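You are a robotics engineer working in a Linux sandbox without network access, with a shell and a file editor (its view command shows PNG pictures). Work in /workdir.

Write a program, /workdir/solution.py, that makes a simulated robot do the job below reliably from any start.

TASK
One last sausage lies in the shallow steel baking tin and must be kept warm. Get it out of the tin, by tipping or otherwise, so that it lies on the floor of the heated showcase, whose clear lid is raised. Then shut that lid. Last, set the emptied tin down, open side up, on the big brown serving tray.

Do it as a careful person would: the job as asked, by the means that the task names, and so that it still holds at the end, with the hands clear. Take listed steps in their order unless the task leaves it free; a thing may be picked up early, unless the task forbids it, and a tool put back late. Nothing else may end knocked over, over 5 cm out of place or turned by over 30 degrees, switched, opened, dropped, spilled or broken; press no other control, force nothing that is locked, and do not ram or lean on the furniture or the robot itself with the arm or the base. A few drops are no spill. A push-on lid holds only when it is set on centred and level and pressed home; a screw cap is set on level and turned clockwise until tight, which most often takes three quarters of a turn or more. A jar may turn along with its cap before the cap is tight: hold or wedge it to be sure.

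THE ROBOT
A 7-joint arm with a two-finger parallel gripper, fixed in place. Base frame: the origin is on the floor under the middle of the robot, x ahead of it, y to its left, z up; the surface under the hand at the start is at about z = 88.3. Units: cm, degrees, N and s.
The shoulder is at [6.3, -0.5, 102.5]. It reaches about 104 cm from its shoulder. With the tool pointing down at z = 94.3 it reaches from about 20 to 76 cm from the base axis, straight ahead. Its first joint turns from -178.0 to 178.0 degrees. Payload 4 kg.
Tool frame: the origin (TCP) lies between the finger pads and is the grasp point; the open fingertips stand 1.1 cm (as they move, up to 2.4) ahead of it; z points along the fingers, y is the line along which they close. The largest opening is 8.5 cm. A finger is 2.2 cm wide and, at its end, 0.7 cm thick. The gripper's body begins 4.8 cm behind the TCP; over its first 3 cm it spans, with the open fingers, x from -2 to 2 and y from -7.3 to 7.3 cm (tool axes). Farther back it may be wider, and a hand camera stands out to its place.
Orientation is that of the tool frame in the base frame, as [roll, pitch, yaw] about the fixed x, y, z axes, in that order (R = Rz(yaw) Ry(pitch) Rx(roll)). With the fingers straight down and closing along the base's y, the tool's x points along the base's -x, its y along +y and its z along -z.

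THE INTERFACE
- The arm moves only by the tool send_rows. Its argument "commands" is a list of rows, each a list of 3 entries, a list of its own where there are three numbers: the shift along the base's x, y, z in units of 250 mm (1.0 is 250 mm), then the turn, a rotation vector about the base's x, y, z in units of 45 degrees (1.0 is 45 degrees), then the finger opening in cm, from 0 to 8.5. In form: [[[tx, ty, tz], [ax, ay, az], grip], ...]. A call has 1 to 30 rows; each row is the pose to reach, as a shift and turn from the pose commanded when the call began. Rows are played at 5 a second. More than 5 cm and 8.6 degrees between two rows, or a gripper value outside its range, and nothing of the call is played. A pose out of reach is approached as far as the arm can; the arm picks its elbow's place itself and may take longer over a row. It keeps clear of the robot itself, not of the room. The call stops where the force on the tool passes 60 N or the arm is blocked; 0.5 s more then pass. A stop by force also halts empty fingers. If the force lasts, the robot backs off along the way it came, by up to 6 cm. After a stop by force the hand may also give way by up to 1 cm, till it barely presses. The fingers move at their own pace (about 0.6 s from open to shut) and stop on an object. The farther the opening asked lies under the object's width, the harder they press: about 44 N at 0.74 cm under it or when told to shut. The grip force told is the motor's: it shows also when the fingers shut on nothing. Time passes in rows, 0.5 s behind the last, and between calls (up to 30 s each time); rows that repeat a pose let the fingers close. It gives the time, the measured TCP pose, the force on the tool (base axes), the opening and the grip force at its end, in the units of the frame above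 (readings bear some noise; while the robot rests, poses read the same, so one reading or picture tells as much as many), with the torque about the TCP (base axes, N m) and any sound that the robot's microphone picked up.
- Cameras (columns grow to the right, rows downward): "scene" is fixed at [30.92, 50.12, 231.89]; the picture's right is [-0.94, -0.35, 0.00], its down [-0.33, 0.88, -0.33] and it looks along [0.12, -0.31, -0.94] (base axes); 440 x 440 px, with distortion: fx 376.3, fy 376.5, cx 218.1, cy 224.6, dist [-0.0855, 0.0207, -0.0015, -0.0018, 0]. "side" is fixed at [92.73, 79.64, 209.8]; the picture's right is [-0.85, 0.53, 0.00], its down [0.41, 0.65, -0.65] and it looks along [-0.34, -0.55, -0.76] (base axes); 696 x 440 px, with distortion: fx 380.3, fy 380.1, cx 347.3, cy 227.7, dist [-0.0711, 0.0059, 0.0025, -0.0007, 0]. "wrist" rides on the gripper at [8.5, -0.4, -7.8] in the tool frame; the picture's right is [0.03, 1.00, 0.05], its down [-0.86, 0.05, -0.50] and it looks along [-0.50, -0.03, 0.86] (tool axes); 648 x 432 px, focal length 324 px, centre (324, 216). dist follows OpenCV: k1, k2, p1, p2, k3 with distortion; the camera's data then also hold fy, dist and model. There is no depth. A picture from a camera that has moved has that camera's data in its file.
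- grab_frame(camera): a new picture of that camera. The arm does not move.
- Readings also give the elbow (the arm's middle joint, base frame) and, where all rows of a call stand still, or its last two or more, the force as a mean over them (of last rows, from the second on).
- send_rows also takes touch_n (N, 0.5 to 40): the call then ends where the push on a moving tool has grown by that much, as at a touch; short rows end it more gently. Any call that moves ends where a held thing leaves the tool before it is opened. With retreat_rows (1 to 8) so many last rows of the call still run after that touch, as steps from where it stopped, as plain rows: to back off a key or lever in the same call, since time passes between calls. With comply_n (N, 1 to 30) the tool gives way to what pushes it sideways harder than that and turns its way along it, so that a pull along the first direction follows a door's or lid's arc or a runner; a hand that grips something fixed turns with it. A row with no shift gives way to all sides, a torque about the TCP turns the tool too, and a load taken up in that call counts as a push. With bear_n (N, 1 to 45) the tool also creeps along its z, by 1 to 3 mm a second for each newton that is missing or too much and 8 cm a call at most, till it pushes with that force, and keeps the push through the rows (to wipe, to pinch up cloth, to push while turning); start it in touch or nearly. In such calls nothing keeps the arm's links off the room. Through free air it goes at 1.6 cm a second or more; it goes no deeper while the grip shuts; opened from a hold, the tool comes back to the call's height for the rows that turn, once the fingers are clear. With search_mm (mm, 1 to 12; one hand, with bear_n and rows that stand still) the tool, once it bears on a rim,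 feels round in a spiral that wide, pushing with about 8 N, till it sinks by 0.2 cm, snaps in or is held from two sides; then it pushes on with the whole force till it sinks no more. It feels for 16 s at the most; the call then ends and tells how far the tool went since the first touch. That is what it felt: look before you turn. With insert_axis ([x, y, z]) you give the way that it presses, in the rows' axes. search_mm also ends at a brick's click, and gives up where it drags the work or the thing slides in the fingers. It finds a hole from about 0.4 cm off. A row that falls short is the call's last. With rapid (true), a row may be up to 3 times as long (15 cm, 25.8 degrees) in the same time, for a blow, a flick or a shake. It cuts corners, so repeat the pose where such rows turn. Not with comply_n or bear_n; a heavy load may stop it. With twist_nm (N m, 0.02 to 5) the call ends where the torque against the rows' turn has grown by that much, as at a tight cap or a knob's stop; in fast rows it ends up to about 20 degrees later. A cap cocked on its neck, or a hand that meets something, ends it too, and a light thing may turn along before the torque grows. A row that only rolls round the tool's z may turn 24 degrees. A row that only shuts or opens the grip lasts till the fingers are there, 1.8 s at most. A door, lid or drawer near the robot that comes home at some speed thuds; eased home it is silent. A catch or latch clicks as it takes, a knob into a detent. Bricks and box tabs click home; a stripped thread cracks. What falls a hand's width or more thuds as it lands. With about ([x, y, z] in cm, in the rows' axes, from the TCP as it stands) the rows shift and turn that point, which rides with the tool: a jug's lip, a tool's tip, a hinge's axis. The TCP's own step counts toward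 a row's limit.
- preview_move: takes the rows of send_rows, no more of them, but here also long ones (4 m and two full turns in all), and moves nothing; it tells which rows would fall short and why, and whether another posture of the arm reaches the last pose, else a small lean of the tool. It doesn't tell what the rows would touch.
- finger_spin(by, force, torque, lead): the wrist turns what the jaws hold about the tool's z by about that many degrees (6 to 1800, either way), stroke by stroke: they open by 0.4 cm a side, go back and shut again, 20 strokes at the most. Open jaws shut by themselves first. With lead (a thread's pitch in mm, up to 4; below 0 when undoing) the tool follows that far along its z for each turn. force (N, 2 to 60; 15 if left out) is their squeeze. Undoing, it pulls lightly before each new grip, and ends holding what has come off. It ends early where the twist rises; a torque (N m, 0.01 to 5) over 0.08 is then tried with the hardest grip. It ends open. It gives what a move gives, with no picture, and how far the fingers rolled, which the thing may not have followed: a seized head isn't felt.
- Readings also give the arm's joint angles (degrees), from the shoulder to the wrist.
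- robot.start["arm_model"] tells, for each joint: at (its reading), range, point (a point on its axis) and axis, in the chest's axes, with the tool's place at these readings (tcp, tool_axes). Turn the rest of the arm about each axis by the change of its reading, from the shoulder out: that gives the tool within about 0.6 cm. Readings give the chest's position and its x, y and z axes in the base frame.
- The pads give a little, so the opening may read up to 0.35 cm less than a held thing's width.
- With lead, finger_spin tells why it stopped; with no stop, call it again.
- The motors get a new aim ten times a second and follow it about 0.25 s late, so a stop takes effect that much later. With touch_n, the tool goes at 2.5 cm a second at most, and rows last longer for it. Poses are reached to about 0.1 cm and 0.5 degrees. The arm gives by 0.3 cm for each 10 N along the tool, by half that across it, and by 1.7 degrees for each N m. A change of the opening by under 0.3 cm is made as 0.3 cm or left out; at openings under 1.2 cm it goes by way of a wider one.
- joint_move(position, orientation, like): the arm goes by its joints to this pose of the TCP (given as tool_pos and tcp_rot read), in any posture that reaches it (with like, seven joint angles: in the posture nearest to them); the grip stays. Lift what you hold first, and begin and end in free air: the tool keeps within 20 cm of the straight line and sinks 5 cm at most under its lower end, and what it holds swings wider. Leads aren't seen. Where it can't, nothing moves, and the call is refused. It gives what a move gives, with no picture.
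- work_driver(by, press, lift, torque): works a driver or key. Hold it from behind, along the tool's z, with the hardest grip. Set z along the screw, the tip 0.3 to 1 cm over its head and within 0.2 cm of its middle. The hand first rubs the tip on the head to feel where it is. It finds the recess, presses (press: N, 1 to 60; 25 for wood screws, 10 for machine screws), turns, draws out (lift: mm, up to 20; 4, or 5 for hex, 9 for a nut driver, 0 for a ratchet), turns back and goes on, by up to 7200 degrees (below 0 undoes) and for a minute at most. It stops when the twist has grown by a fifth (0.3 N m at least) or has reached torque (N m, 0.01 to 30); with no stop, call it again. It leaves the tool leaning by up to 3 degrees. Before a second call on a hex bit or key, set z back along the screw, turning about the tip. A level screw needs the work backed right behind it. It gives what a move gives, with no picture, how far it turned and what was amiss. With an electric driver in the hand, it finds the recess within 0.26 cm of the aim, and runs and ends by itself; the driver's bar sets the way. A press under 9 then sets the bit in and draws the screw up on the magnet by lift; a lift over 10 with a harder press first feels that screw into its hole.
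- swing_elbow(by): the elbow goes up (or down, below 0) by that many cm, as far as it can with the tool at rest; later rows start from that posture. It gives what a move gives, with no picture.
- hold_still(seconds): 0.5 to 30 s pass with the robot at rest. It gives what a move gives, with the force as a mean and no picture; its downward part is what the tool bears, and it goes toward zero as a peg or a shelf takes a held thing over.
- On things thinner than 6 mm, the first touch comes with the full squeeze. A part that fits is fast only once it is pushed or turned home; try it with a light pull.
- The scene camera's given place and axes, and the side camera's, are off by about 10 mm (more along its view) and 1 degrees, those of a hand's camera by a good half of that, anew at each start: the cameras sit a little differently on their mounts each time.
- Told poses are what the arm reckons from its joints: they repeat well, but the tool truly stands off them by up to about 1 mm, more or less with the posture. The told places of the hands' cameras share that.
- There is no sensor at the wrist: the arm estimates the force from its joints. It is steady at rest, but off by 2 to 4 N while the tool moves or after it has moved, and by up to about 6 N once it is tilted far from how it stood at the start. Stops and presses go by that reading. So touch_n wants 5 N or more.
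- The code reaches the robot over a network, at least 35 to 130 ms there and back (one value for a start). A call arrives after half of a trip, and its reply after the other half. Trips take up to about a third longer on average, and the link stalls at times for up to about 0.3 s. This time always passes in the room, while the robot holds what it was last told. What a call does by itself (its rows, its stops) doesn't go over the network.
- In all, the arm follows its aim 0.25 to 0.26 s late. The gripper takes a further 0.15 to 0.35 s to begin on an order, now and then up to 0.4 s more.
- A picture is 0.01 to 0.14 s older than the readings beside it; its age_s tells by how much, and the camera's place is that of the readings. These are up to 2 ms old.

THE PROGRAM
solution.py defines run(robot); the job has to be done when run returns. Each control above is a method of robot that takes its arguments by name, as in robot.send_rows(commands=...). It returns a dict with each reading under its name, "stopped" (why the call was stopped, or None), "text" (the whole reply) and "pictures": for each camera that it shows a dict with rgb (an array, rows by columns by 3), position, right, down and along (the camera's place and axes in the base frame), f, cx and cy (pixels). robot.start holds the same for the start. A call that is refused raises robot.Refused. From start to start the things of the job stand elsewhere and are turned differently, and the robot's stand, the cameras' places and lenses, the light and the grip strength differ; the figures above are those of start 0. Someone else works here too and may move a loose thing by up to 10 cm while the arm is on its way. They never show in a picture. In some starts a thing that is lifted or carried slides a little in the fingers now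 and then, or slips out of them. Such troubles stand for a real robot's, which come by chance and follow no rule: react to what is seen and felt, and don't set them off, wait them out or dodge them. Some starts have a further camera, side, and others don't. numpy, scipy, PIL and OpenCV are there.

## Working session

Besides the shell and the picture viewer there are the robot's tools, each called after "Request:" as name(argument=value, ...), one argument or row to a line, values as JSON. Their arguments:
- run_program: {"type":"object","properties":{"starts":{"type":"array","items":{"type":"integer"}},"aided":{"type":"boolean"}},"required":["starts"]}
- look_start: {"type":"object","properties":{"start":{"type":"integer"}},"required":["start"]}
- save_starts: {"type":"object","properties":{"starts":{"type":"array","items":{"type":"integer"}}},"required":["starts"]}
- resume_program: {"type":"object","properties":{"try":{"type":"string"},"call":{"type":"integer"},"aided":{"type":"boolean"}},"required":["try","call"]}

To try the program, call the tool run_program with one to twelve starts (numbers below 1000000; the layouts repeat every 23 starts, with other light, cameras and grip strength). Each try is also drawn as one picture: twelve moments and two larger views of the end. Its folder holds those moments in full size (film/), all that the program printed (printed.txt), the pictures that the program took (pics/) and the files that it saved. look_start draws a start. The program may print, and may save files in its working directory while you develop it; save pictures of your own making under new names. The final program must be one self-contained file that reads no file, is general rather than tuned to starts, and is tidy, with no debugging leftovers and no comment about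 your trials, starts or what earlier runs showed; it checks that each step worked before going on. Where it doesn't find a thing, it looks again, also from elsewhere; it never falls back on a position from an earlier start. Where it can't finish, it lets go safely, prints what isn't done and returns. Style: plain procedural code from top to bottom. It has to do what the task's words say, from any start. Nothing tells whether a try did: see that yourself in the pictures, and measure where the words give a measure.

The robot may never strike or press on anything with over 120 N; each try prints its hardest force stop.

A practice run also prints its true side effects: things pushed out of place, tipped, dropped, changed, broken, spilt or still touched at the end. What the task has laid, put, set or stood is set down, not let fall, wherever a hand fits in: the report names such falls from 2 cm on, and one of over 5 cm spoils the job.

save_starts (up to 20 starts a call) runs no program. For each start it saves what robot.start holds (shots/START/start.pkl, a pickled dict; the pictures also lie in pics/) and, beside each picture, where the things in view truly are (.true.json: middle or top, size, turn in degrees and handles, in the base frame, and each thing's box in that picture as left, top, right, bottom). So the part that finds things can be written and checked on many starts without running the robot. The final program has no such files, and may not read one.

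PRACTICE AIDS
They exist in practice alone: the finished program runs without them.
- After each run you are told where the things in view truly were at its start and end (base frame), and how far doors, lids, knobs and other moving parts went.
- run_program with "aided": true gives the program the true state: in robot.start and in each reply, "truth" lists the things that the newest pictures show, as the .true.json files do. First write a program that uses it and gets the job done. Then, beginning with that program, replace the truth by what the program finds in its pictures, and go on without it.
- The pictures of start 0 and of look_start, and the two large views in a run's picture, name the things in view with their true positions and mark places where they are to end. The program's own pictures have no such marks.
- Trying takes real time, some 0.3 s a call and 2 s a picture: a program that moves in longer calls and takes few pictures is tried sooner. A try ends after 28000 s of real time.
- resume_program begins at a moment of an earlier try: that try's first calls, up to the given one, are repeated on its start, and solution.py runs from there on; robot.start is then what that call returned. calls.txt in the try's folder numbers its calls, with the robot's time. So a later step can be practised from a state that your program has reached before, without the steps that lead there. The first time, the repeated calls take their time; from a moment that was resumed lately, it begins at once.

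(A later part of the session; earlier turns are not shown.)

```bash
cd /workdir/dev; cat src/2_vision.py
```

```text
# ---------------------------------------------------------------- pictures

def camera_axes(picture):
    return np.array([picture["right"], picture["down"], picture["along"]], float).T


def remounted(picture, error):
    """The picture with its camera shifted and turned by error, in the camera's own axes."""
    axes = camera_axes(picture)
    right, down, along = (axes @ turn(*error[3:])).T
    return dict(picture, position=picture["position"] + axes @ error[:3], right=right, down=down, along=along)


def project(picture, points):
    """Pixels and depths of points."""
    x, y, depth = ((points - picture["position"]) @ camera_axes(picture)).T
    x, y = x / np.maximum(depth, 1), y / np.maximum(depth, 1)
    if picture.get("dist") is not None:
        k1, k2, p1, p2, k3 = picture["dist"]
        r = np.minimum(x * x + y * y, 2)
        gain = 1 + r * (k1 + r * (k2 + r * k3))
        x, y = (x * gain + 2 * p1 * x * y + p2 * (r + 2 * x * x),
                y * gain + 2 * p2 * x * y + p1 * (r + 2 * y * y))
    fx, fy = picture["f"], picture.get("fy") or picture["f"]
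    return np.stack([picture["cx"] + fx * x, picture["cy"] + fy * y], -1), depth


def rays(picture, columns, rows):
    """Lines of sight of the hand camera's pixels."""
    x, y = (columns - picture["cx"]) / picture["f"], (rows - picture["cy"]) / picture["f"]
    return unit(np.stack([x, y, np.ones_like(x)], -1) @ camera_axes(picture).T)


def in_view(picture, pixels, depth):
    height, width = picture["rgb"].shape[:2]
    seen = (depth > 3) & (pixels > 2).all(1) & (pixels < [width - 3, height - 3]).all(1)
    if "hidden" in picture:
        columns, rows = np.where(seen, pixels.T, 0).astype(int)
        seen &= ~picture["hidden"][rows, columns]
    return seen


def hidden_by(picture, pose, balls):
    """Mask of the pixels that balls, given in tool axes, cover."""
    height, width = picture["rgb"].shape[:2]
    rows, columns = np.mgrid[0:height:3, 0:width:3]
    centres = balls[:, :3] @ pose[1].T + pose[0] - picture["position"]
    ahead = np.maximum(rays(picture, columns, rows) @ centres.T, 0)
    covered = ((centres ** 2).sum(1) - ahead ** 2 < (balls[:, 3] + 0.5) ** 2).any(-1)
    return cv2.resize(covered.astype(np.uint8), (width, height)) > 0


def snapshot(job):
    """A picture of the hand camera, corrected for its mount, with the fingers masked."""
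    picture = remounted(job.robot.grab_frame(camera="wrist")["pictures"]["wrist"], job.mount)
    picture["hidden"] = hidden_by(picture, (job.p, job.R), finger_balls(job.gap))
    return picture


def placed(outline, fits):
    """The outline's rows in the base frame, for one fit after the other."""
    fits = np.atleast_2d(fits)
    back = Rotation.from_euler("xyz", fits[:, 3:6], degrees=True).inv().as_matrix()
    rows = np.tile(outline, (len(fits), 1, 1))
    rows[..., :3] = outline[:, :3] @ back * fits[:, 6, None, None] + fits[:, None, :3]
    rows[..., 3:6] = outline[:, 3:6] @ back
    return rows.reshape(-1, 8)


def drawn(picture, rows):
    """Pixels of placed rows, their normals to the left, and which of them are in view."""
    pixels, depth = project(picture, rows[:, :3])
    along = unit(project(picture, rows[:, :3] + 0.1 * rows[:, 3:6])[0] - pixels)
    normals = along[:, ::-1] * [1, -1]
    pixels = pixels + normals * (rows[:, 6] * picture["f"] / np.maximum(depth, 1))[:, None]
    return pixels, normals, in_view(picture, pixels, depth)


def edge_maps(picture, reach):
    """How clear an edge lies within reach of each pixel: 16 sided directions, then 8 plain ones."""
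    grey = cv2.GaussianBlur(np.log(picture["rgb"].astype(np.float32).mean(2) + 25), (0, 0), 1.0)
    gx, gy = cv2.Sobel(grey, -1, 1, 0) / 8, cv2.Sobel(grey, -1, 0, 1) / 8
    maps = []
    for angle in np.arange(16) * np.pi / 8:
        c, s = np.float32([np.cos(angle), np.sin(angle)])
        strength = np.maximum(0, gx * c + gy * s - 1.5 * abs(gy * c - gx * s)) ** 2
        maps.append(strength / (strength + 0.022 ** 2))
    maps += [np.maximum(maps[k], maps[k + 8]) for k in range(8)]
    disc = cv2.getStructuringElement(cv2.MORPH_ELLIPSE, (2 * reach + 1,) * 2)
    maps = [cv2.GaussianBlur(cv2.dilate(m, disc), (0, 0), 0.5 * reach + 0.3) for m in maps]
    return np.array([m - 0.7 * cv2.blur(m, (8 * reach + 21,) * 2) for m in maps])


def agreement(outline, pictures, fits, slack):
    """For each fit, how well the pictures show the outline to within slack: 0 not at all, 1 fully."""
    total, count = np.zeros(len(fits)), np.zeros(len(fits))
    for picture in pictures:
        distance = np.linalg.norm(placed(outline, fits[0])[:, :3].mean(0) - picture["position"])
        maps = edge_maps(picture, int(min(12, 0.6 * slack * picture["f"] / distance)))
        for start in range(0, len(fits), 1000):
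            part = slice(start, start + 1000)
            rows = placed(outline, fits[part])
            pixels, normals, seen = drawn(picture, rows)
            direction = np.round(np.arctan2(normals[:, 1], normals[:, 0]) * 8 / np.pi).astype(int)
            layer = np.where(rows[:, 7] > 0, direction % 16, 16 + direction % 8)
            u, v = np.where(seen, pixels.T, 0).round().astype(int)
            total[part] += (maps[layer, v, u] * seen).reshape(-1, len(outline)).mean(1)
            count[part] += seen.reshape(-1, len(outline)).mean(1)
    return total / np.maximum(count + 0.2, 1.1)


def search(outline, pictures, middle, span, allowed=None, budget=30000):
    """The best fit within middle +- span, from coarse to fine, and its agreement."""
    middle, span = np.array(middle, float), np.array(span, float)
    size = np.sqrt((outline[:, :3] ** 2).sum(1).mean())
    step = np.array([1, 1, 1, 57 / size, 57 / size, 57 / size, 1 / size])
    slack = 0.3
    while (cells := np.prod(np.maximum(1, 2 * span / (step * slack)))) > budget:
        slack *= 1.2
    fits = middle + span * RANDOM.uniform(-1, 1, (int(min(budget, 200 + 4 * cells)), 7))
    keep = 300
    while True:
        if allowed:
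            fits = fits[allowed(fits)]
        if not len(fits):
            return middle, 0.0
        scores = agreement(outline, pictures, fits, slack)
        fits = fits[np.argsort(-scores)]
        if slack < 0.15:
            return fits[0], scores.max()
        distinct = np.unique(np.round(fits / (1.5 * step * slack)), axis=0, return_index=True)[1]
        fits = fits[np.sort(distinct)][:keep]
        nearby = np.repeat(fits, 15, 0) + 0.45 * step * slack * RANDOM.normal(size=(15 * len(fits), 7))
        fits = np.clip(np.vstack([fits, nearby]), middle - span, middle + span)
        slack, keep = 0.65 * slack, max(40, int(0.6 * keep))


def nearest_edges(picture, rows, reach):
    """For placed sided rows, the strongest edge within reach pixels across each."""
    grey = cv2.GaussianBlur(picture["rgb"].astype(np.float32).mean(2), (0, 0), 0.8)
    pixels, normals, seen = drawn(picture, rows)
    offsets = np.arange(-reach - 1, reach + 1.01, 0.25)
    line = pixels[:, None] + normals[:, None] * offsets[:, None]
    profile = map_coordinates(grey, [line[..., 1], line[..., 0]], order=1, mode="nearest")
    rise = profile[:, 8:] - profile[:, :-8]
    best = rise.argmax(1)
    seen &= (rise.max(1) > 4) & (best > 0) & (best < rise.shape[1] - 1)
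    return pixels + normals * offsets[best + 4, None], normals, seen


def fit_case_and_mount(pictures, case):
    """The showcase's exact fit and the error of the hand camera's mount, from several views."""
    def unpack(x):
        return case + [*x[6:9], 0, 0, x[9], 0], x[:6]

    def views(x):
        fit, error = unpack(x)
        return [(remounted(picture, error), placed(CASE_SHARP, fit)) for picture in pictures]

    def misses(x):
        off = np.concatenate([((drawn(*view)[0] - pixels) * normals).sum(1)[seen]
                              for view, (pixels, normals, seen) in zip(views(x), edges)])
        return np.r_[np.sign(off) * np.sqrt(np.log1p((4 * off / reach) ** 2)), x[:6] / 0.6, x[6:] / 3]

    x = np.zeros(10)
    for reach in (16, 10, 6, 4, 3, 3):
        edges = [nearest_edges(*view, reach) for view in views(x)]
        x = least_squares(misses, x, max_nfev=15).x
    return unpack(x)


def sausage_in(job, picture):
    """The red patch of a sausage's size and shape in a picture of the hand camera, or None."""
    rgb = cv2.GaussianBlur(picture["rgb"].astype(np.float32), (0, 0), 1.0) + 8
    pale = ~picture["hidden"] & (rgb.min(2) > 0.7 * rgb.max(2)) & (rgb.min(2) > 60)
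    if pale.any():
        rgb /= np.median(rgb[pale], axis=0)
    red = (rgb[..., 0] > 0.46 * rgb.sum(2)) & ~picture["hidden"]
    red = cv2.morphologyEx(red.astype(np.uint8), cv2.MORPH_OPEN, np.ones((3, 3), np.uint8))
    count, labels, stats, _ = cv2.connectedComponentsWithStats(red)
    found = []
    for label in 1 + np.flatnonzero(stats[1:, cv2.CC_STAT_AREA] > 60):
        patch = labels == label
        rows, columns = np.nonzero(patch)
        sight = rays(picture, columns, rows)
        if sight[:, 2].max() > -0.3:
            continue
        for inside, surface in ((True, job.case[2]), (False, job.counter + 0.2)):
            points = picture["position"] + sight * ((surface + 1.1 - picture["position"][2]) / sight[:, 2:])
            if in_case(job, points.mean(0)):
                break
        spread, axes = np.linalg.eigh(np.cov(points[:, :2].T))
        width, length = np.sqrt(12 * spread)
        ring = (cv2.dilate(patch.astype(np.uint8), np.ones((17, 17), np.uint8)) > 0) & ~patch
        on_grey = (rgb[ring][:, 0] < 0.39 * rgb[ring].sum(1)).mean()
        oddness = abs(length - 9.1) / 3.2 + abs(width - 2.1) / 1.4 + 2 * max(0, 0.85 - on_grey)
        if oddness < 1 and np.linalg.norm(points.mean(0) - job.shoulder) < 100:
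            found.append(SimpleNamespace(middle=points.mean(0), width=width, inside=inside, oddness=oddness,
                                         heading=np.degrees(np.arctan2(axes[1, 1], axes[0, 1]))))
    return min(found, key=lambda sausage: sausage.oddness, default=None)


def tin_in(job, picture, spot):
    """The tin's fit near the spot, or None. Its floor is never as dark as the tray."""
    grey = cv2.blur(picture["rgb"][..., 1].astype(np.float32), (7, 7))
    dark = grey < 0.26 * np.percentile(grey, 85)
    floor = edge([(-4, -13, 0), (-4, 13, 0), (4, 13, 0), (4, -13, 0)], spacing=7)

    def bright_inside(fits):
        pixels, depth = project(picture, placed(floor, fits)[:, :3])
        seen = in_view(picture, pixels, depth)
        columns, rows = np.where(seen, pixels.T, 0).astype(int)
        return (seen & dark[rows, columns]).reshape(len(fits), -1).mean(1) < 0.3

    height = job.counter
    for _ in range(2):
        tin, score = search(TIN, [picture], [*spot[:2], height, 0, 0, 0, job.tray[6]],
                            [16, 16, 0, 0, 0, 95, 0.05], bright_inside)
        if height > job.counter or (abs(to_own(job.tray, tin[:3])[:2]) > TRAY_HALF * job.tray[6]).any():
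            break
        height += TRAY_FLOOR
    return tin if score > 0.24 else None


def still_there(outline, picture, fit):
    """Whether the picture shows the thing as well at its known place as anywhere round it."""
    here = search(outline, [picture], fit, [0.5, 0.5, 0.3, 0, 0, 1.5, 0])[1]
    return here > max(0.08, 0.93 * search(outline, [picture], fit, [11, 11, 0, 0, 0, 20, 0], budget=8000)[1])
```

```bash
cd /workdir/dev; cat src/3_motion.py
```

```text
# ---------------------------------------------------------------- planning

def course_of(job, poses):
    """Poses as rows (position, tilt about x and y, twist) between which the wrist need not unwind."""
    p = np.array([pose[0] for pose in poses])
    M = np.array([pose[1] for pose in poses]) * [1, -1, -1]
    twist = np.degrees(np.arctan2(M[:, 1, 0] - M[:, 0, 1], M[:, 0, 0] + M[:, 1, 1]))
    twist = bearing(job, p) + wrap(twist - bearing(job, p))
    tilt = Rotation.from_matrix(M) * about_upright(-twist)
    return np.column_stack([p, tilt.as_rotvec(degrees=True)[:, :2], twist])


def poses_of(course):
    tilt, twist = (Rotation.from_rotvec(course[:, 3:] * axes, degrees=True) for axes in (1 - UP, UP))
    return course[:, :3], (tilt * twist).as_matrix() * [1, -1, -1]


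def wrist_and_elbow(job, p, R):
    """Where the wrist and the raised elbow are for each pose, seen from the shoulder."""
    wrist = p - WRIST_TO_TCP * R[..., 2] - job.shoulder
    reach = np.linalg.norm(wrist, axis=1, keepdims=True)
    out = np.minimum((reach ** 2 + UPPER_ARM ** 2 - FOREARM ** 2) / (2 * reach), UPPER_ARM)
    up_and_back = UP - unit((p - job.shoulder) * (1 - UP))
    across = unit(np.cross(np.cross(wrist, up_and_back), wrist))
    return wrist, out * wrist / reach + np.sqrt(UPPER_ARM ** 2 - out ** 2) * across


def arm_slack(job, course):
    """For each row, about how many cm the arm keeps from its limits; below 0 it cannot get there."""
    p, R = poses_of(course)
    wrist, elbow = wrist_and_elbow(job, p, R)
    reach, forearm = np.linalg.norm(wrist, axis=1), unit(wrist - elbow)
    bend = np.degrees(np.arccos(np.clip((forearm * R[..., 2]).sum(1), -1, 1)))
    bend_axis = np.cross(forearm, R[..., 2]) + 0.3 * unit(np.cross(elbow, wrist))
    roll = np.degrees(np.arctan2((bend_axis * R[..., 0]).sum(1), -(bend_axis * R[..., 1]).sum(1)))
    roll = np.where((np.cross(forearm, R[..., 2]) * np.cross(elbow, wrist)).sum(1) > 0, abs(roll), 0)
    twist = abs(course[:, 5] - bearing(job, p))
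    return np.min([reach - WRIST_NEAREST, WRIST_FARTHEST - reach,
                   (113 - bend) / 3, (143 - roll) / 7, (155 - twist) / 5], axis=0)


def from_segment(points, a, b):
    share = np.clip((points - a) @ (b - a) / ((b - a) @ (b - a)), 0, 1)
    return np.linalg.norm(points - a - share[..., None] * (b - a), axis=-1)


def from_rectangle(points, half):
    """Distances from a rectangle round the origin, as seen from above; below 0 inside it."""
    beyond = abs(points[..., :2]) - half
    return np.linalg.norm(np.maximum(beyond, 0), axis=-1) + np.minimum(beyond.max(-1), 0)


def from_cylinder(points, middle, radius, top):
    outside = np.linalg.norm(points[..., :2] - middle[:2], axis=-1) - radius
    return np.maximum(outside, points[..., 2] - top)


def clearance(job, course, balls, lid=None):
    """For each row, how near the balls (in tool axes) and the forearm come to anything."""
    p, R = poses_of(course)
    wrist, elbow = wrist_and_elbow(job, p, R)
    forearm = job.shoulder + np.linspace(wrist, elbow, 5, axis=1)[:, 1:]
    points = np.concatenate([balls[:, :3] @ R.transpose(0, 2, 1) + p[:, None], forearm], axis=1)
    own = to_own(job.case, points)
    gaps = [points[..., 2] - job.counter, from_cylinder(points, job.shoulder, 7, job.shoulder[2] + 6),
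            from_cylinder(points, MAST, MAST_RADIUS, np.inf)]
    if job.bowl is not None:
        gaps.append(from_cylinder(points, job.bowl, BOWL_RADIUS, job.counter + BOWL_HEIGHT))
    for low, high in CASE_BOXES:
        beyond = own - np.clip(own, low, high)
        gaps.append(np.sqrt(np.einsum("ijk,ijk->ij", beyond, beyond)))
    angle = np.radians(np.reshape(job.lid if lid is None else lid, (-1, 1)))
    x, y, z = np.moveaxis(own - HINGE, -1, 0)
    section = np.stack([x * np.cos(angle) - z * np.sin(angle), x * np.sin(angle) + z * np.cos(angle)], -1)
    sheets = [(a, b, 30.5) for a, b in zip(LID_PROFILE, LID_PROFILE[1:])] + [(HANDLE[::2], LID_PROFILE[-1], 8.5)]
    gaps += [np.hypot(from_segment(section, a, b), np.maximum(abs(y) - half, 0)) - 0.5 for a, b, half in sheets]
    return (np.min(gaps, axis=0) - np.r_[balls[:, 3], 4.5, 4.5, 5, 6]).min(1)


def shortfall(job, ends, rows, balls, gap, slack):
    """How much each row of a course lacks of that gap and slack. Less will do near its ends."""
    easing = (((rows[:, None] - ends) / [8, 8, 8, 40, 40, 40]) ** 2).sum(2) - 0.1
    rows, total = np.vstack([ends, rows]), 0
    for room, wanted in ((clearance(job, rows, balls), gap), (arm_slack(job, rows), slack)):
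        total = total + np.maximum(0, np.minimum(wanted, (room[:2] + easing).min(1)) - room[2:])
    return total


def passable(job, course, balls):
    return shortfall(job, course[[0, -1]], course, balls, 2, 0.5).max() < 0.5


def free_way(job, ends, balls):
    """A course between the ends, bent so that the balls keep clear and the arm within its limits."""
    t = np.linspace(0, 1, 25)[:, None]
    line = ends[0] + t * (ends[1] - ends[0])
    bulges = np.array([4, 6, 4]) * t ** [1, 2, 3] * (1 - t) ** [3, 2, 1]
    freedom = np.array([1, 1, 1, 2, 2, 2])
    if shortfall(job, ends, line, balls, 3, 1).max() == 0:
        return line
    for spread in (10, 14, 20, 20):
        shapes = np.zeros((1, 3, 6))
        for _ in range(16):
            noise = spread * RANDOM.normal(size=(80, 3, 6)) * freedom
            shapes = np.vstack([shapes, [shapes.mean(0)], shapes.mean(0) + noise])
            courses = line + bulges @ shapes
            lack = shortfall(job, ends, np.vstack(courses), balls, 3.5, 1.5).reshape(-1, len(t))
            cost = np.linalg.norm(np.diff(courses, axis=1) / freedom, axis=(1, 2)) + (lack ** 2).sum(1)
            shapes, spread = shapes[np.argsort(cost)[:10]], 0.85 * spread
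        if passable(job, courses[cost.argmin()], balls):
            return courses[cost.argmin()]
    raise Setback("found no free way")


def cheapest_chain(costs, first, last):
    """Neighbouring cells of a block, from the first to the last, with the least sum of costs and steps."""
    steps = np.array(list(product((-1, 0, 1), repeat=3)))
    lengths = np.linalg.norm(steps, axis=1)
    costs = np.pad(costs[1:-1, 1:-1, 1:-1] + 0.01, 1, constant_values=np.inf)
    onward = np.full(costs.shape, np.inf)
    for _ in range(sum(costs.shape)):
        onward = costs + grey_erosion(onward, structure=-lengths.reshape(3, 3, 3))
        onward[tuple(last)] = 0
    chain = [first]
    while (chain[-1] != last).any():
        chain.append(chain[-1] + steps[np.argmin(onward[tuple((chain[-1] + steps).T)] + lengths)])
    return np.array(chain)


def roomiest(job, options, balls, least, lid=None):
    """Of options, each with poses and a drawback, the best one whose poses all keep least cm clear."""
    rows = course_of(job, [pose for option in options for pose in option.poses])
    slack = np.minimum(arm_slack(job, rows), arm_slack(job, rows - [*UP, 0, 0, 0]))
    slack = slack.reshape(len(options), -1).min(1)
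    in_reach = np.flatnonzero(slack > 0)
    if not len(in_reach):
        return None
    rows = np.vstack(rows.reshape(len(options), -1, 6)[in_reach])
    gaps = clearance(job, rows, balls, None if lid is None else np.tile(lid, len(in_reach)))
    possible = []
    for k, gap in zip(in_reach, gaps.reshape(len(in_reach), -1)):
        if gap.min() > least:
            cramped = np.maximum(0, least + 3 - gap).mean() + max(0, 1 - slack[k] / 3) ** 2
            options[k].drawback += 2 * cramped + 0.25 * job.setbacks * RANDOM.normal()
            possible.append(options[k])
    return min(possible, key=lambda option: option.drawback, default=None)


# ---------------------------------------------------------------- moving

def note(job, reply):
    job.p = np.array(reply["tool_pos"], float)
    job.R = Rotation.from_euler("xyz", reply["tcp_rot"], degrees=True).as_matrix()
    job.gap, job.squeeze, job.joints = reply["finger_gap"], reply["grasp_force"], reply["joint angles"]
    return reply.get("stopped")


def follow(job, course, step, **options):
    """Play a course in rows of at most step cm. Tells why it stopped early, or None."""
    lengths = np.linalg.norm(np.diff(course, axis=0).reshape(-1, 2, 3), axis=2) / [step, min(7, 3 * step)]
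    along = np.r_[0, np.cumsum(lengths.max(1) + 1e-6)]
    marks = np.linspace(0, along[-1], int(along[-1]) + 2)[1:]
    poses = list(zip(*poses_of(np.column_stack([np.interp(marks, along, column) for column in course.T]))))
    for start in range(0, len(poses), 30):
        part = poses[start:start + 30]
        commands = [[((p - job.p) / 25).tolist(), (turn_between(job.R, R) / 45).tolist(), float(job.opening)]
                    for p, R in part]
        stopped = note(job, job.robot.send_rows(commands=commands, **options))
        misses = [max(np.linalg.norm(p - job.p), np.linalg.norm(turn_between(job.R, R)) / 4.5) for p, R in part]
        if job.held:
            job.held.trail += part[:np.argmin(misses) + 1]
        if stopped or misses[-1] > 0.9:
            return stopped or "the arm fell short"
    return None


def go(job, course, step):
    if stopped := follow(job, course, step):
        raise Setback(stopped)


def move(job, *poses, step=3.0):
    """Go straight through the poses."""
    go(job, course_of(job, [(job.p, job.R), *poses]), step)


def travel(job, goal, load=np.zeros((0, 4)), step=4.0):
    """Go to the goal by a free way; load is what the hand holds, as balls."""
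    balls = np.vstack([hand_balls(max(job.gap, job.opening)), load])
    go(job, free_way(job, course_of(job, [(job.p, job.R), goal]), balls), step)


def feel(job, shift, force=6, step=0.3):
    """Shift the tool until it touches something. Tells whether it did."""
    course = course_of(job, [(job.p, job.R), (job.p + shift, job.R)])
    return bool(follow(job, course, step, touch_n=force))


def set_fingers(job, opening, rows=2):
    job.opening = opening
    note(job, job.robot.send_rows(commands=[[[0, 0, 0], [0, 0, 0], float(opening)]] * rows))


def raised(pose, height):
    return pose[0] + height * UP, pose[1]


def backed(pose, distance):
    return pose[0] - distance * pose[1][:, 2], pose[1]
```

```bash
cd /workdir/dev; cat src/4_steps.py
```

```text
# ---------------------------------------------------------------- looking round

def change_posture(job, *poses):
    """Raise the elbow and unwind the wrist, going by the joints to the first of the poses that allows it."""
    for p, R in poses * 2:
        plain = np.array([bearing(job, p), -13, 0, 93, 0, 100, 0])
        if abs(plain - job.joints).max() < 12:
            return
        angles = Rotation.from_matrix(R).as_euler("xyz", degrees=True)
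        with suppress(job.robot.Refused):
            reply = job.robot.joint_move(position=p.tolist(), orientation=angles.tolist(), like=plain.tolist())
            if not note(job, reply):
                return


def straighten_arm(job):
    """Go to a resting pose near the robot and take up the plain posture there."""
    rest = around(job, job.case[5] + 25, 21, 29.5), hand(job.case[5] + 25, 0)
    try:
        travel(job, rest)
    except Setback:
        change_posture(job, job.p + 6 * UP, job.R)
        travel(job, rest)
    change_posture(job, *rest)


def draw_back(job):
    """Bring the hand near the robot and unwind it, so that its camera faces outward."""
    first = course_of(job, [(job.p, job.R)])[0]
    rest = around(job, 0, 21, 29.5)
    unwound = 360 * round((first[5] - job.joints[6]) / 360)
    go(job, np.array([first, [*rest[:2], *first[2:]], [*rest, 0, 0, unwound]]), 4)
    change_posture(job, rest, hand(0, 0))


def look_out(job, direction, radius, height, lean, roll=0.0, aside=0.0):
    """A picture from near the robot in that direction."""
    move(job, (around(job, direction, radius, height), hand(direction + aside, lean, roll)), step=4)
    return snapshot(job)


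def look_at(job, point, distance):
    """A picture of a point from as nearly above it as the arm and the showcase allow."""
    options = []
    for aside, lean, farther in product((0, -25, 25, -50, 50), (5, 15, 30, 45, 60, 75), (0, 6, 14)):
        R = hand(bearing(job, point) + aside, lean)
        pose = (point - R @ (CAMERA_PLACE + (distance + farther) * CAMERA_ALONG), R)
        drawback = abs(lean - 22) / 15 + abs(aside) / 40 + farther / 8
        options.append(SimpleNamespace(poses=[pose], drawback=drawback))
    view = roomiest(job, options, hand_balls(8.5), 2)
    if view is None:
        return snapshot(job)
    travel(job, view.poses[0])
    set_fingers(job, 8.5, rows=1)
    return snapshot(job)


def spots_to_search(job, likely):
    """The likely place first, then places all over the counter and the showcase's floor."""
    low = -FLOOR_HEIGHT
    others = to_base(job.case, [(-35, 35, low), (-35, 5, low), (-5, 12, 0), (-32, 62, low),
                                (-5, 60, low), (-35, -22, low), (-5, -12, 0)])
    return list(others) if likely is None else [likely, *sorted(others, key=lambda p: np.linalg.norm(p - likely))]


def survey(job):
    """Find the showcase, its lid, the tray and the bowl, and calibrate the hand camera on the way."""
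    def facing_robot(fits):
        distance = np.linalg.norm(fits[:, :2] - job.shoulder[:2], axis=1)
        return (distance < 105) & (distance * np.cos(np.radians(bearing(job, fits[:, :3]) - fits[:, 5])) > 50)

    def in_reach(fits):
        return np.linalg.norm(fits[:, :2] - job.shoulder[:2], axis=1) < 108

    job.case, job.mount = None, np.zeros(6)
    if job.setbacks:
        fixed = [name for name in job.robot.start["pictures"] if name != "wrist"]
        pictures = [job.robot.grab_frame(camera=name)["pictures"][name] for name in fixed]
        pictures += [look_out(job, direction, 23, 40, 70) for direction in (30, -15, -60)]
    else:
        pictures = [picture for name, picture in job.robot.start["pictures"].items() if name != "wrist"]
    rough, _ = search(CASE_WHOLE, pictures, [50, 0, job.counter + FLOOR_HEIGHT, 0, 0, 0, 1],
                      [55, 100, 1, 0, 0, 75, 0], facing_robot, 150000)

    ahead = bearing(job, rough[:3])
    move(job, (around(job, (bearing(job, job.p) + ahead + 90) / 2, 24, 34), hand(ahead + 45, 25)), step=4)
    pictures = [look_out(job, ahead + left, 25, 38.5, 55) for left in (90, 45, 0)]
    pictures += [look_out(job, ahead, 27, 30.5, 45, roll, aside) for roll, aside in ((-80, -10), (80, -25))]
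    pictures.append(look_out(job, ahead, 26, 44.5, 85))
    rough, _ = search(CASE_SHARP, pictures[1:], rough, [8, 8, 2.5, 0, 0, 6, 0])
    case, mount = fit_case_and_mount(pictures[1:], rough)
    pictures = [remounted(picture, mount) for picture in pictures]
    if agreement(CASE_SHARP, pictures[1:], case[None], 0.1)[0] < 0.45:
        raise Setback("the showcase is not in sight")
    job.case, job.mount, job.counter = case, mount, case[2] - FLOOR_HEIGHT

    everywhere = [50, 0, job.counter, 0, 0, 0, 1.03]
    job.tray, _ = search(TRAY, pictures[:3], everywhere, [65, 110, 0, 0, 0, 95, 0.12], in_reach, 100000)
    bowl, score = search(BOWL, pictures[:3], everywhere, [55, 90, 0, 0, 0, 0, 0.08], in_reach)
    job.bowl = bowl[:3] if score > 0.35 else None
    sausages = [sausage for picture in pictures[:3] if (sausage := sausage_in(job, picture))]
    if sausages:
        job.sausage_spot = job.tin_spot = min(sausages, key=lambda sausage: sausage.oddness).middle
    look_at_lid(job, 13)


# ---------------------------------------------------------------- carrying

def holding(job):
    return job.held is not None and job.squeeze > 1 and job.gap > 0.15


def in_tool(pose, balls):
    return np.column_stack([(balls[:, :3] - pose[0]) @ pose[1], balls[:, 3]])


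def take(job, middle, balls):
    """Note that the fingers hold a thing with that middle, filled by those balls (base frame)."""
    job.set_down = False
    job.held = SimpleNamespace(trail=[], middle=(middle - job.p) @ job.R, balls=in_tool((job.p, job.R), balls))


def release(job):
    set_fingers(job, min(8.5, job.gap + 1.4))
    job.held = None


def let_go(job):
    """Put what the hand still holds back where it came from, and get the fingers clear."""
    with suppress(Setback, job.robot.Refused):
        if holding(job) and job.held.trail:
            move(job, *job.held.trail[::-1], step=1.5)
    with suppress(job.robot.Refused):
        if holding(job):
            feel(job, (job.counter - job.p[2]) * UP, step=0.5)
        release(job)
        if job.case is not None:
            feel(job, -3.5 * job.R[:, 2], force=12, step=0.5)


# ---------------------------------------------------------------- the sausage

def find_sausage(job):
    for spot in spots_to_search(job, job.sausage_spot):
        if sausage := sausage_in(job, look_at(job, spot, 27)):
            job.sausage_spot = sausage.middle
            return sausage
    raise Setback("the sausage is not in sight")


def sausage_hold(job, sausage):
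    """The best way to take the sausage across its middle, or None."""
    options = []
    for end, lean, along, sway in product((0, 180), range(-10, 45, 5), (0, -2, 2), (0, -15, 15)):
        R = hand(sausage.heading + end, lean, 0, sway)
        tip = sausage.middle + turn(z=sausage.heading) @ [along, 0, -1.1 + 0.02 * (abs(lean) + 2 * abs(sway))]
        pose = backed((tip, R), fingertip(4))
        options.append(SimpleNamespace(pose=pose, lean=lean, sway=sway, poses=[raised(pose, 1.5), raised(pose, 6)],
                                       drawback=abs(lean - 15) / 12 + abs(along) / 2 + abs(sway) / 8))
    return roomiest(job, options, hand_balls(4.5), 0.7)


def close_gently(job, width):
    """Close in small stages until the pads press just enough. Each stage starts from wider open."""
    for opening in np.arange(width + 0.5, 0.55 * width, -0.11):
        stage = [[[0, 0, 0], [0, 0, 0], float(value)] for value in (opening + 0.5, opening, opening, opening)]
        job.opening = opening
        note(job, job.robot.send_rows(commands=stage))
        if job.squeeze > 3:
            return
    raise Setback("the fingers closed beside the sausage")


def pick_sausage(job, sausage):
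    """Take the sausage as it lies at the last moment. Gives the hold used."""
    for _ in range(5):
        hold = sausage_hold(job, sausage)
        if hold is None:
            raise Setback("the hand cannot get at the sausage")
        job.opening = 5.5
        travel(job, raised(hold.pose, 6))
        before, sausage = sausage, sausage_in(job, snapshot(job))
        if sausage is None:
            sausage = find_sausage(job)
        elif np.linalg.norm(sausage.middle - before.middle) < 1 and abs(wrap(2 * (sausage.heading - before.heading))) < 12:
            break
    else:
        raise Setback("the sausage does not lie still")
    job.sausage_spot = sausage.middle
    pose = (hold.pose[0] + sausage.middle - before.middle, hold.pose[1])
    job.opening = sausage.width + (RANDOM.uniform(1, 3) if job.setbacks else 2.3)
    move(job, raised(pose, 4.5))
    if not feel(job, -6 * UP, step=0.4) or job.p[2] > pose[0][2] + 1.6:
        raise Setback("the fingers did not get down beside the sausage")
    move(job, raised((job.p, pose[1]), 0.3))
    close_gently(job, sausage.width)
    line = np.outer([-4, 0, 4], turn(z=sausage.heading)[:, 0]) + sausage.middle
    take(job, sausage.middle, np.column_stack([line, [1.4] * 3]))
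    return hold


def lay_sausage(job, hold):
    """Carry the held sausage in under the raised lid and lay it on the showcase's floor."""
    options = []
    for x, y, heading, more in product((-3, -6, -9, -11), range(-10, 21, 5), range(-45, 46, 15), (0, 10)):
        lean = hold.lean + more
        tip = to_base(job.case, (x, y, 0.3 + 0.02 * (abs(lean) + 2 * abs(hold.sway))))
        pose = backed((tip, hand(job.case[5] + heading, lean, 0, hold.sway)), fingertip(2))
        drawback = abs(x + 6) / 6 + abs(y - 10) / 30 + abs(heading) / 60 + more / 8
        options.append(SimpleNamespace(pose=pose, poses=[raised(pose, 3.5)], drawback=drawback))
    place = roomiest(job, options, hand_balls(4), 1)
    if place is None:
        raise Setback("the showcase's floor is out of reach")
    try:
        move(job, raised((job.p, job.R), 4.5), step=1.5)
        if holding(job):
            travel(job, place.poses[0], job.held.balls, step=2.5)
        if not holding(job):
            raise Setback("the sausage slipped out")
        if not feel(job, -5 * UP, step=0.25) or job.p[2] > place.pose[0][2] + 1.8:
            raise Setback("the sausage did not come down on the floor")
    finally:
        job.sausage_spot = surface_under(job, job.p + job.R @ job.held.middle)
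    job.set_down = holding(job)
    release(job)
    move(job, place.poses[0])


def put_sausage_in(job):
    straighten_arm(job)
    sausage = find_sausage(job)
    if sausage.inside and (job.set_down or job.setbacks > 3 or sausage_hold(job, sausage) is None):
        return
    lay_sausage(job, pick_sausage(job, sausage))
    if not find_sausage(job).inside:
        raise Setback("the sausage is not in the showcase")


# ---------------------------------------------------------------- the lid

def handle_way(job):
    """Poses that keep the handle between the fingers all the way down from where the lid stands."""
    angles = np.linspace(job.lid, 0, 13)
    bars = [to_base(lid_fit(job, angle), HANDLE) for angle in angles]
    options = []
    for roll, aside, first, last in product((90, -90), range(-40, 21, 10), (100, 90, 80, 70, 60), (70, 60, 50, 40)):
        leans = np.interp(angles, [0, max(job.lid, 40)], [last, first])
        poses = [backed((bar, hand(job.case[5], lean, roll, aside)), 0.7) for bar, lean in zip(bars, leans)]
        options.append(SimpleNamespace(
            arc=poses, poses=[backed(poses[0], 13), *poses, backed(poses[-1], 7)],
            drawback=abs(aside) / 20 + abs(first - 72) / 20 + abs(last - 65) / 15 + (roll < 0) / 2))
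    balls = hand_balls(3.4)
    way = roomiest(job, options, balls[balls[:, 3] > 2], 0.5, np.r_[job.lid, angles, 0])
    if way is None:
        raise Setback("the lid's handle is out of reach")
    return way.arc


def look_at_lid(job, distance, earlier=()):
    """Measure the lid's angle from that far before its handle. Gives the pictures used."""
    job.opening = 3.4
    travel(job, backed(handle_way(job)[0], distance))
    pictures = [*earlier, snapshot(job)]
    fit, score = search(LID, pictures, lid_fit(job, 39), [0, 0, 0, 0, 42, 0, 0])
    if score < 0.15:
        raise Setback("the lid's handle is not in sight")
    job.lid = max(fit[4], 0)
    return pictures


def shut_lid(job):
    """Lead the lid down by its handle, held loosely, and press it home."""
    straighten_arm(job)
    look_at_lid(job, 7, look_at_lid(job, 13))
    arc = handle_way(job)
    round_bar = raised(arc[0], 0.5)
    travel(job, backed(round_bar, 5))
    if feel(job, round_bar[0] - job.p, force=12, step=0.5) and np.linalg.norm(job.p - round_bar[0]) > 0.8:
        raise Setback("the fingers did not get round the handle")
    set_fingers(job, 2.2)
    job.opening = 1.6
    move(job, arc[0])
    move(job, *arc, step=1.2)
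    home = unit(to_base(lid_fit(job, -1), HANDLE) - to_base(lid_fit(job, 0), HANDLE))
    across = job.R[:, 1] * np.sign(job.R[:, 1] @ home)
    pressed = feel(job, 2.5 * unit(home + 2 * across), force=min(12 + 8 * job.setbacks, 36), step=0.2)
    move(job, arc[-1])
    set_fingers(job, 3.4)
    move(job, backed(arc[-1], 7))
    job.lid = 0
    look_at_lid(job, 13, [snapshot(job)])
    if job.lid > 1.5 or not pressed:
        raise Setback("the lid is not quite shut")


# ---------------------------------------------------------------- the tin

def find_tray(job):
    for spot in spots_to_search(job, job.tray[:3]):
        tray, score = search(TRAY, [look_at(job, spot, 48)], [*spot[:2], job.counter, 0, 0, 0, 1.03],
                             [20, 20, 0, 0, 0, 95, 0.12])
        if score > 0.35:
            job.tray = tray
            return
    raise Setback("the serving tray is not in sight")


def find_tin(job):
    """Look for the tin; the bowl's place is brought up to date from the same picture."""
    for spot in spots_to_search(job, job.tin_spot):
        picture = look_at(job, spot, 32)
        bowl, score = search(BOWL, [picture], [*spot[:2], job.counter, 0, 0, 0, 1], [35, 35, 0, 0, 0, 0, 0.08])
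        if score > 0.45:
            job.bowl = bowl[:3]
        if (tin := tin_in(job, picture, spot)) is not None:
            job.tin_spot = tin[:3]
            return tin
    raise Setback("the tin is not in sight")


def tin_from_near(job, tin):
    """The tin's fit from close above, once two pictures in a row agree on it."""
    picture = look_at(job, tin[:3], 20)
    for _ in range(6):
        before, tin = tin, tin_in(job, picture, tin[:3])
        if tin is None:
            tin = find_tin(job)
        if np.linalg.norm(tin[:2] - before[:2]) < 0.6:
            job.tin_spot = tin[:3]
            return tin
        picture = look_at(job, tin[:3], 20)
    raise Setback("the tin does not lie still")


def room_on_tray(job, tin):
    """How far the tin's bottom keeps from the tray's raised border; below 0 it is not within it."""
    bottom = to_base(tin, rounded_rim((TIN_HALF - 0.5) * tin[6], 2.2, 0))
    return -from_rectangle(to_own(job.tray, bottom), (TRAY_HALF - TRAY_BORDER) * job.tray[6]).max()


def from_bowl(job, tins):
    """For fits of the tin, how far it keeps from the bowl as seen from above."""
    if job.bowl is None:
        return np.full(len(tins), np.inf)
    bowl = about_upright(-tins[:, 5]).apply(job.bowl - tins[:, :3])
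    return from_rectangle(bowl, TIN_HALF * tins[:, 6:]) - BOWL_RADIUS


def from_case(job, points):
    """How far points lie from the showcase's base, as seen from above."""
    low, high = CASE_BOXES[0]
    return from_rectangle(to_own(job.case, points) - (low + high) / 2, (high - low)[:2] / 2)


def tippings(job, tin, slides):
    """Fits of the tin as its wall at -x is raised in stages and it is then lifted, for each slide.

    The opposite edge stays just over the surface, which bears it as long as the fingers cannot,
    and makes the slide (x, y, turn). Also gives that edge's ends and middle at each stage.
    """
    half, reach = (TIN_HALF - 0.5) * tin[6]
    shares, lifts = np.array([0, 1 / 3, 2 / 3, 1, 1]), np.array([1.3, 1.3, 1.5, 2, CARRY_HEIGHT])
    x, y, yaw = np.transpose(slides)[..., None] * shares
    low = tin[:3] + np.stack([half + x, y, lifts + 0 * x], -1) @ turn(z=tin[5]).T
    inward = about_upright(tin[5] + yaw.ravel()).apply([1, 0, 0]).reshape(low.shape)
    tilts = np.radians(job.tilt * shares)[:, None]
    fits = np.tile(tin, (*yaw.shape, 1))
    fits[..., :3] = low + half * (np.sin(tilts) * UP - np.cos(tilts) * inward)
    fits[..., 4], fits[..., 5] = job.tilt * shares, tin[5] + yaw
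    return fits, low + np.multiply.outer([-reach, 0, reach], np.cross(UP, inward))


def tippings_on_counter(job, tin, upward):
    """Tippings with their drawbacks in which the low edge is only drawn, never pushed, over the counter."""
    slides = np.array(list(product((1.5, 5, 9), (0, -4, 4), (0, -15, 15, -30, 30))))
    drawbacks = abs(slides) @ [1 / 10, 1 / 8, 1 / 25]
    slides[:, 0] = (slides[:, 0] + 0.25 * abs(slides[:, 2])) * (-1 if upward else 1)
    return [pair for side in (0, 180)
            for pair in zip(tippings(job, tin + [0, 0, 0, 0, 0, side, 0], slides)[0], drawbacks)]


def tippings_on_tray(job, tin):
    """Tippings with their drawbacks that lay the tin within the tray without pushing at its border."""
    outward = turn(z=bearing(job, job.tray[:3]))[:, 0]
    slides = np.array(list(product(range(0, -19, -6), (0, -5, 5), range(-75, 76, 15))))
    found = []
    for end, skew, nearer in product((0, 180), (0, -10, 10), (0, 1.2, 2.4)):
        middle = job.tray[:3] + TRAY_FLOOR * UP - nearer * outward
        place = np.array([*middle, 0, 0, job.tray[5] + end + skew, tin[6]])
        if (room := room_on_tray(job, place)) > 0.9:
            fits, low_edge = tippings(job, place, slides)
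            out = from_rectangle(to_own(job.tray, low_edge), (TRAY_HALF - TRAY_BORDER) * job.tray[6])
            out = np.maximum(0, out + 0.5)
            good = (np.diff(out) >= 0).all((0, 2)) & (out[1, :, -1] == 0)
            drawbacks = abs(slides) @ [1 / 15, 1 / 15, 1 / 30] + out.max((0, 2)) / 4 - room / 2.5
            found += zip(fits[good], drawbacks[good])
    return found


def resting_places(job, tin):
    """Some free fits on the counter where the tin can rest for a change of grip."""
    front = np.clip(to_own(job.case, tin[:3])[0] - 1.5, -38, -35)
    spots = to_base(job.case, RANDOM.uniform((front, 5, -FLOOR_HEIGHT), (-10, 60, -FLOOR_HEIGHT), (4000, 3)))
    fits = np.array([[*spot, 0, 0, RANDOM.uniform(0, 180), tin[6]] for spot in spots])
    rims = placed(TIN, fits)[:, :3].reshape(len(fits), -1, 3)
    from_tray = from_rectangle(to_own(job.tray, rims), TRAY_HALF * job.tray[6])
    return fits[(np.minimum(from_case(job, rims), from_tray).min(1) > 2) & (from_bowl(job, fits) > 2.5)][:50]


def pinch(fits, lean, roll, sway):
    """For fits of the tin, poses that pinch the middle of its wall at -x, right down to the foot."""
    tip = np.array([0.62 - TIN_HALF[0] * fits[0, 6], 0, 0.2 + 1.1 * abs(np.sin(np.radians(sway)))])
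    p, R = backed((tip, hand(0, lean, roll, sway)), fingertip(0))
    turns = Rotation.from_euler("xyz", fits[:, 3:6], degrees=True).as_matrix()
    return list(zip(fits[:, :3] + turns @ p, turns @ R))


def best_tippings(job, candidates, grips):
    """For each grip (roll, sway) that can do one of the tippings, the best of them."""
    candidates = [(fits, drawback) for fits, drawback in candidates if tin_keeps_clear(job, fits)]
    best = {}
    for grip in grips if candidates else ():
        stages = np.array([fits for fits, _ in candidates])
        later, options = pinch(np.vstack(stages[:, 1:]), TIN_WALL_LEAN, *grip), []
        for lean in (TIN_WALL_LEAN, 10):
            for k, first in enumerate(pinch(stages[:, 0], lean, *grip)):
                options.append(SimpleNamespace(
                    fits=stages[k], poses=[first, *later[4 * k:4 * k + 4]],
                    drawback=candidates[k][1] + (TIN_WALL_LEAN - lean) / 20 + (grip[1] / 60) ** 2))
        if option := roomiest(job, options, hand_balls(2.4), 0.5):
            best[grip] = option
    return best


def tin_keeps_clear(job, fits):
    """Whether the tin keeps off the showcase and the bowl through the fits, or at least gets no nearer."""
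    rims = placed(TIN, fits)[:, :3].reshape(len(fits), -1, 3)
    gaps = from_case(job, rims)
    if job.bowl is not None:
        gaps = np.minimum(gaps, from_cylinder(rims, job.bowl, BOWL_RADIUS, job.counter + BOWL_HEIGHT + 2))
    return gaps.min() >= min(1.3, gaps[0].min())


def legs(lifts, landings):
    """Pairs of a lift and a landing with the same grip, the best first."""
    pairs = [SimpleNamespace(up=lifts[grip], down=landings[grip],
                             drawback=lifts[grip].drawback + landings[grip].drawback)
             for grip in lifts if grip in landings]
    return sorted(pairs, key=lambda leg: leg.drawback)


def tin_way(job, leg):
    """A course that carries the tilted tin low over the counter, and how far it passes from the bowl.

    It is sought on a grid of the tin's place along the showcase's axes and of its turn.
    """
    def at(cells):
        x, y, yaw = ((cells - first) * spacing).T
        shift, turned = np.column_stack([x, y, 0 * x]) @ axes.T, about_upright(yaw)
        tcp = start[:3] + shift + turned.apply(ends[0, :3] - start[:3])
        return (start + np.column_stack([shift, np.outer(yaw, [0, 0, 1, 0])]),
                np.column_stack([tcp, turned.apply(ends[0, 3:])[:, :2], ends[0, 5] + yaw]))

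    start, axes = leg.up.fits[-1], turn(z=job.case[5])
    ends = course_of(job, [leg.up.poses[-1], leg.down.poses[-1]])
    span = np.array([*((leg.down.fits[-1] - start)[:3] @ axes)[:2], ends[1, 5] - ends[0, 5]])
    spacing, margin = np.array([2, 2, 9]), np.array([6, 6, 9])
    count = np.round(span / spacing).astype(int)
    first, shape = margin + np.maximum(0, -count), 2 * margin + abs(count) + 1
    fits, course = at(np.indices(shape).reshape(3, -1).T)
    balls = np.vstack([hand_balls(0.5), in_tool(leg.up.poses[-1], tin_balls(start))])
    lack = np.concatenate([shortfall(job, ends, part, balls, 3, 1.5) for part in np.array_split(course, 30)])
    over_edge = min(-37, to_own(job.case, start[:3])[0]) - to_own(job.case, fits[:, :3])[:, 0]
    costs = (5 * lack ** 2 + 1000 * np.maximum(0, lack - 0.8) + np.maximum(0, over_edge) ** 2
             + 0.5 * np.maximum(0, 1.5 - from_bowl(job, fits)) ** 2)
    chain = cheapest_chain(costs.reshape(shape), first, first + count)
    fits, course = at(gaussian_filter1d(chain.astype(float), 1, axis=0))
    course = np.vstack([ends[0], course[1:-1], ends[1]])
    if not passable(job, course, balls):
        raise Setback("found no free way for the tin")
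    return course, from_bowl(job, fits).min()


def best_leg(job, candidates):
    """Of the most promising legs, the best one for which there is a way, or None."""
    best = None
    for leg in sorted(candidates, key=lambda leg: leg.drawback)[:5]:
        if best is None or leg.drawback < best.drawback - 0.5:
            with suppress(Setback):
                leg.way, beside_bowl = tin_way(job, leg)
                leg.drawback += 0.6 * max(0, -1 - beside_bowl)
                best = leg if best is None or leg.drawback < best.drawback else best
    return best


def tin_plan(job, tin, rests):
    """The leg that brings the tin to the tray or, where one grip will not do, to a place for another."""
    lifts = best_tippings(job, tippings_on_counter(job, tin, True), GRIPS)
    landings = best_tippings(job, tippings_on_tray(job, tin), GRIPS)
    direct = best_leg(job, legs(lifts, landings))
    if direct and direct.drawback < 8 + 10 * rests:
        return direct
    detours = []
    for place in resting_places(job, tin):
        for onward in legs(best_tippings(job, tippings_on_counter(job, place, True), landings), landings)[:1]:
            for leg in legs(lifts, best_tippings(job, tippings_on_counter(job, place, False), lifts))[:1]:
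                leg.drawback += onward.drawback
                detours.append(leg)
    plans = [leg for leg in (direct, best_leg(job, detours)) if leg]
    if not plans:
        raise Setback("no grip on the tin reaches the tray")
    return min(plans, key=lambda leg: leg.drawback)


def pick_tin(job, tin, rests):
    """Pinch the tin's wall where it is at the last moment. Gives the plan for the rest of the way."""
    for _ in range(3):
        tin = tin_from_near(job, tin)
        plan = tin_plan(job, tin, rests)
        job.opening = 2.6
        travel(job, raised(plan.pose, 5))
        if still_there(TIN, snapshot(job), tin):
            break
    move(job, raised(plan.pose, 3.5))
    for step, narrower in ((0.4, 1.25), (0.2, 0)):
        if not feel(job, (plan.pose[0][2] - 1.3 - job.p[2]) * UP, step=step):
            raise Setback("the fingers found nothing under the tin's wall")
        set_fingers(job, narrower, rows=4)
    take(job, tin[:3], tin_balls(tin))
    if not holding(job) or job.gap > 1:
        raise Setback("the fingers missed the tin's wall")
    return plan


def set_tin_down(job, plan):
    """Carry the held tin to its place and lower it until it is borne there."""
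    try:
        move(job, plan.lifted, step=1.2)
        if holding(job):
            go(job, plan.way, 2.5)
        if not holding(job):
            raise Setback("the tin slipped out")
        move(job, raised(plan.place, 2.5), step=1.5)
        feel(job, -3.6 * UP, force=8, step=0.25)
    finally:
        job.tin_spot = surface_under(job, job.p + job.R @ job.held.middle)
    job.set_down = holding(job) and job.p[2] < plan.place[0][2] + 2
    release(job)
    move(job, backed((job.p, job.R), 3), raised(backed((job.p, job.R), 3), 3), step=1.2)


def put_tin_on_tray(job):
    for rests in range(4):
        if not job.set_down or np.linalg.norm(job.tin_spot - job.tray[:3]) > 6:
            straighten_arm(job)
        find_tray(job)
        tin = find_tin(job)
        if room_on_tray(job, tin) > 0 and (job.set_down or job.setbacks > 3):
            return
        set_tin_down(job, pick_tin(job, tin, rests))
    raise Setback("the tin is not within the tray")


# ---------------------------------------------------------------- the job

def attempt(job, step):
    """Do a step, anew after each setback. Tells whether it worked in the end."""
    job.set_down = False
    for job.setbacks in range(7):
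        try:
            step(job)
            return True
        except (Setback, job.robot.Refused) as setback:
            print(f"{step.__name__}: {setback}")
            let_go(job)
    return False


def run(robot):
    job = SimpleNamespace(
        robot=robot, opening=8.5, mount=np.zeros(6), counter=COUNTER_ABOUT, setbacks=0, held=None,
        shoulder=np.add(robot.start["chest position"], [*robot.start["arm_model"]["point"][0][:2], 0]),
        case=None, lid=55, tray=None, bowl=None, sausage_spot=None, tin_spot=None, set_down=False)
    note(job, robot.start)
    tasks = [(put_sausage_in, "laying the sausage in the showcase"), (shut_lid, "shutting the lid"),
             (put_tin_on_tray, "setting the tin on the serving tray")]
    if attempt(job, draw_back) and attempt(job, survey):
        while tasks and attempt(job, tasks[0][0]):
            tasks.pop(0)
        attempt(job, straighten_arm)
    print("Not done: " + ", ".join(name for _, name in tasks) + "." if tasks else "The job is done.")
```

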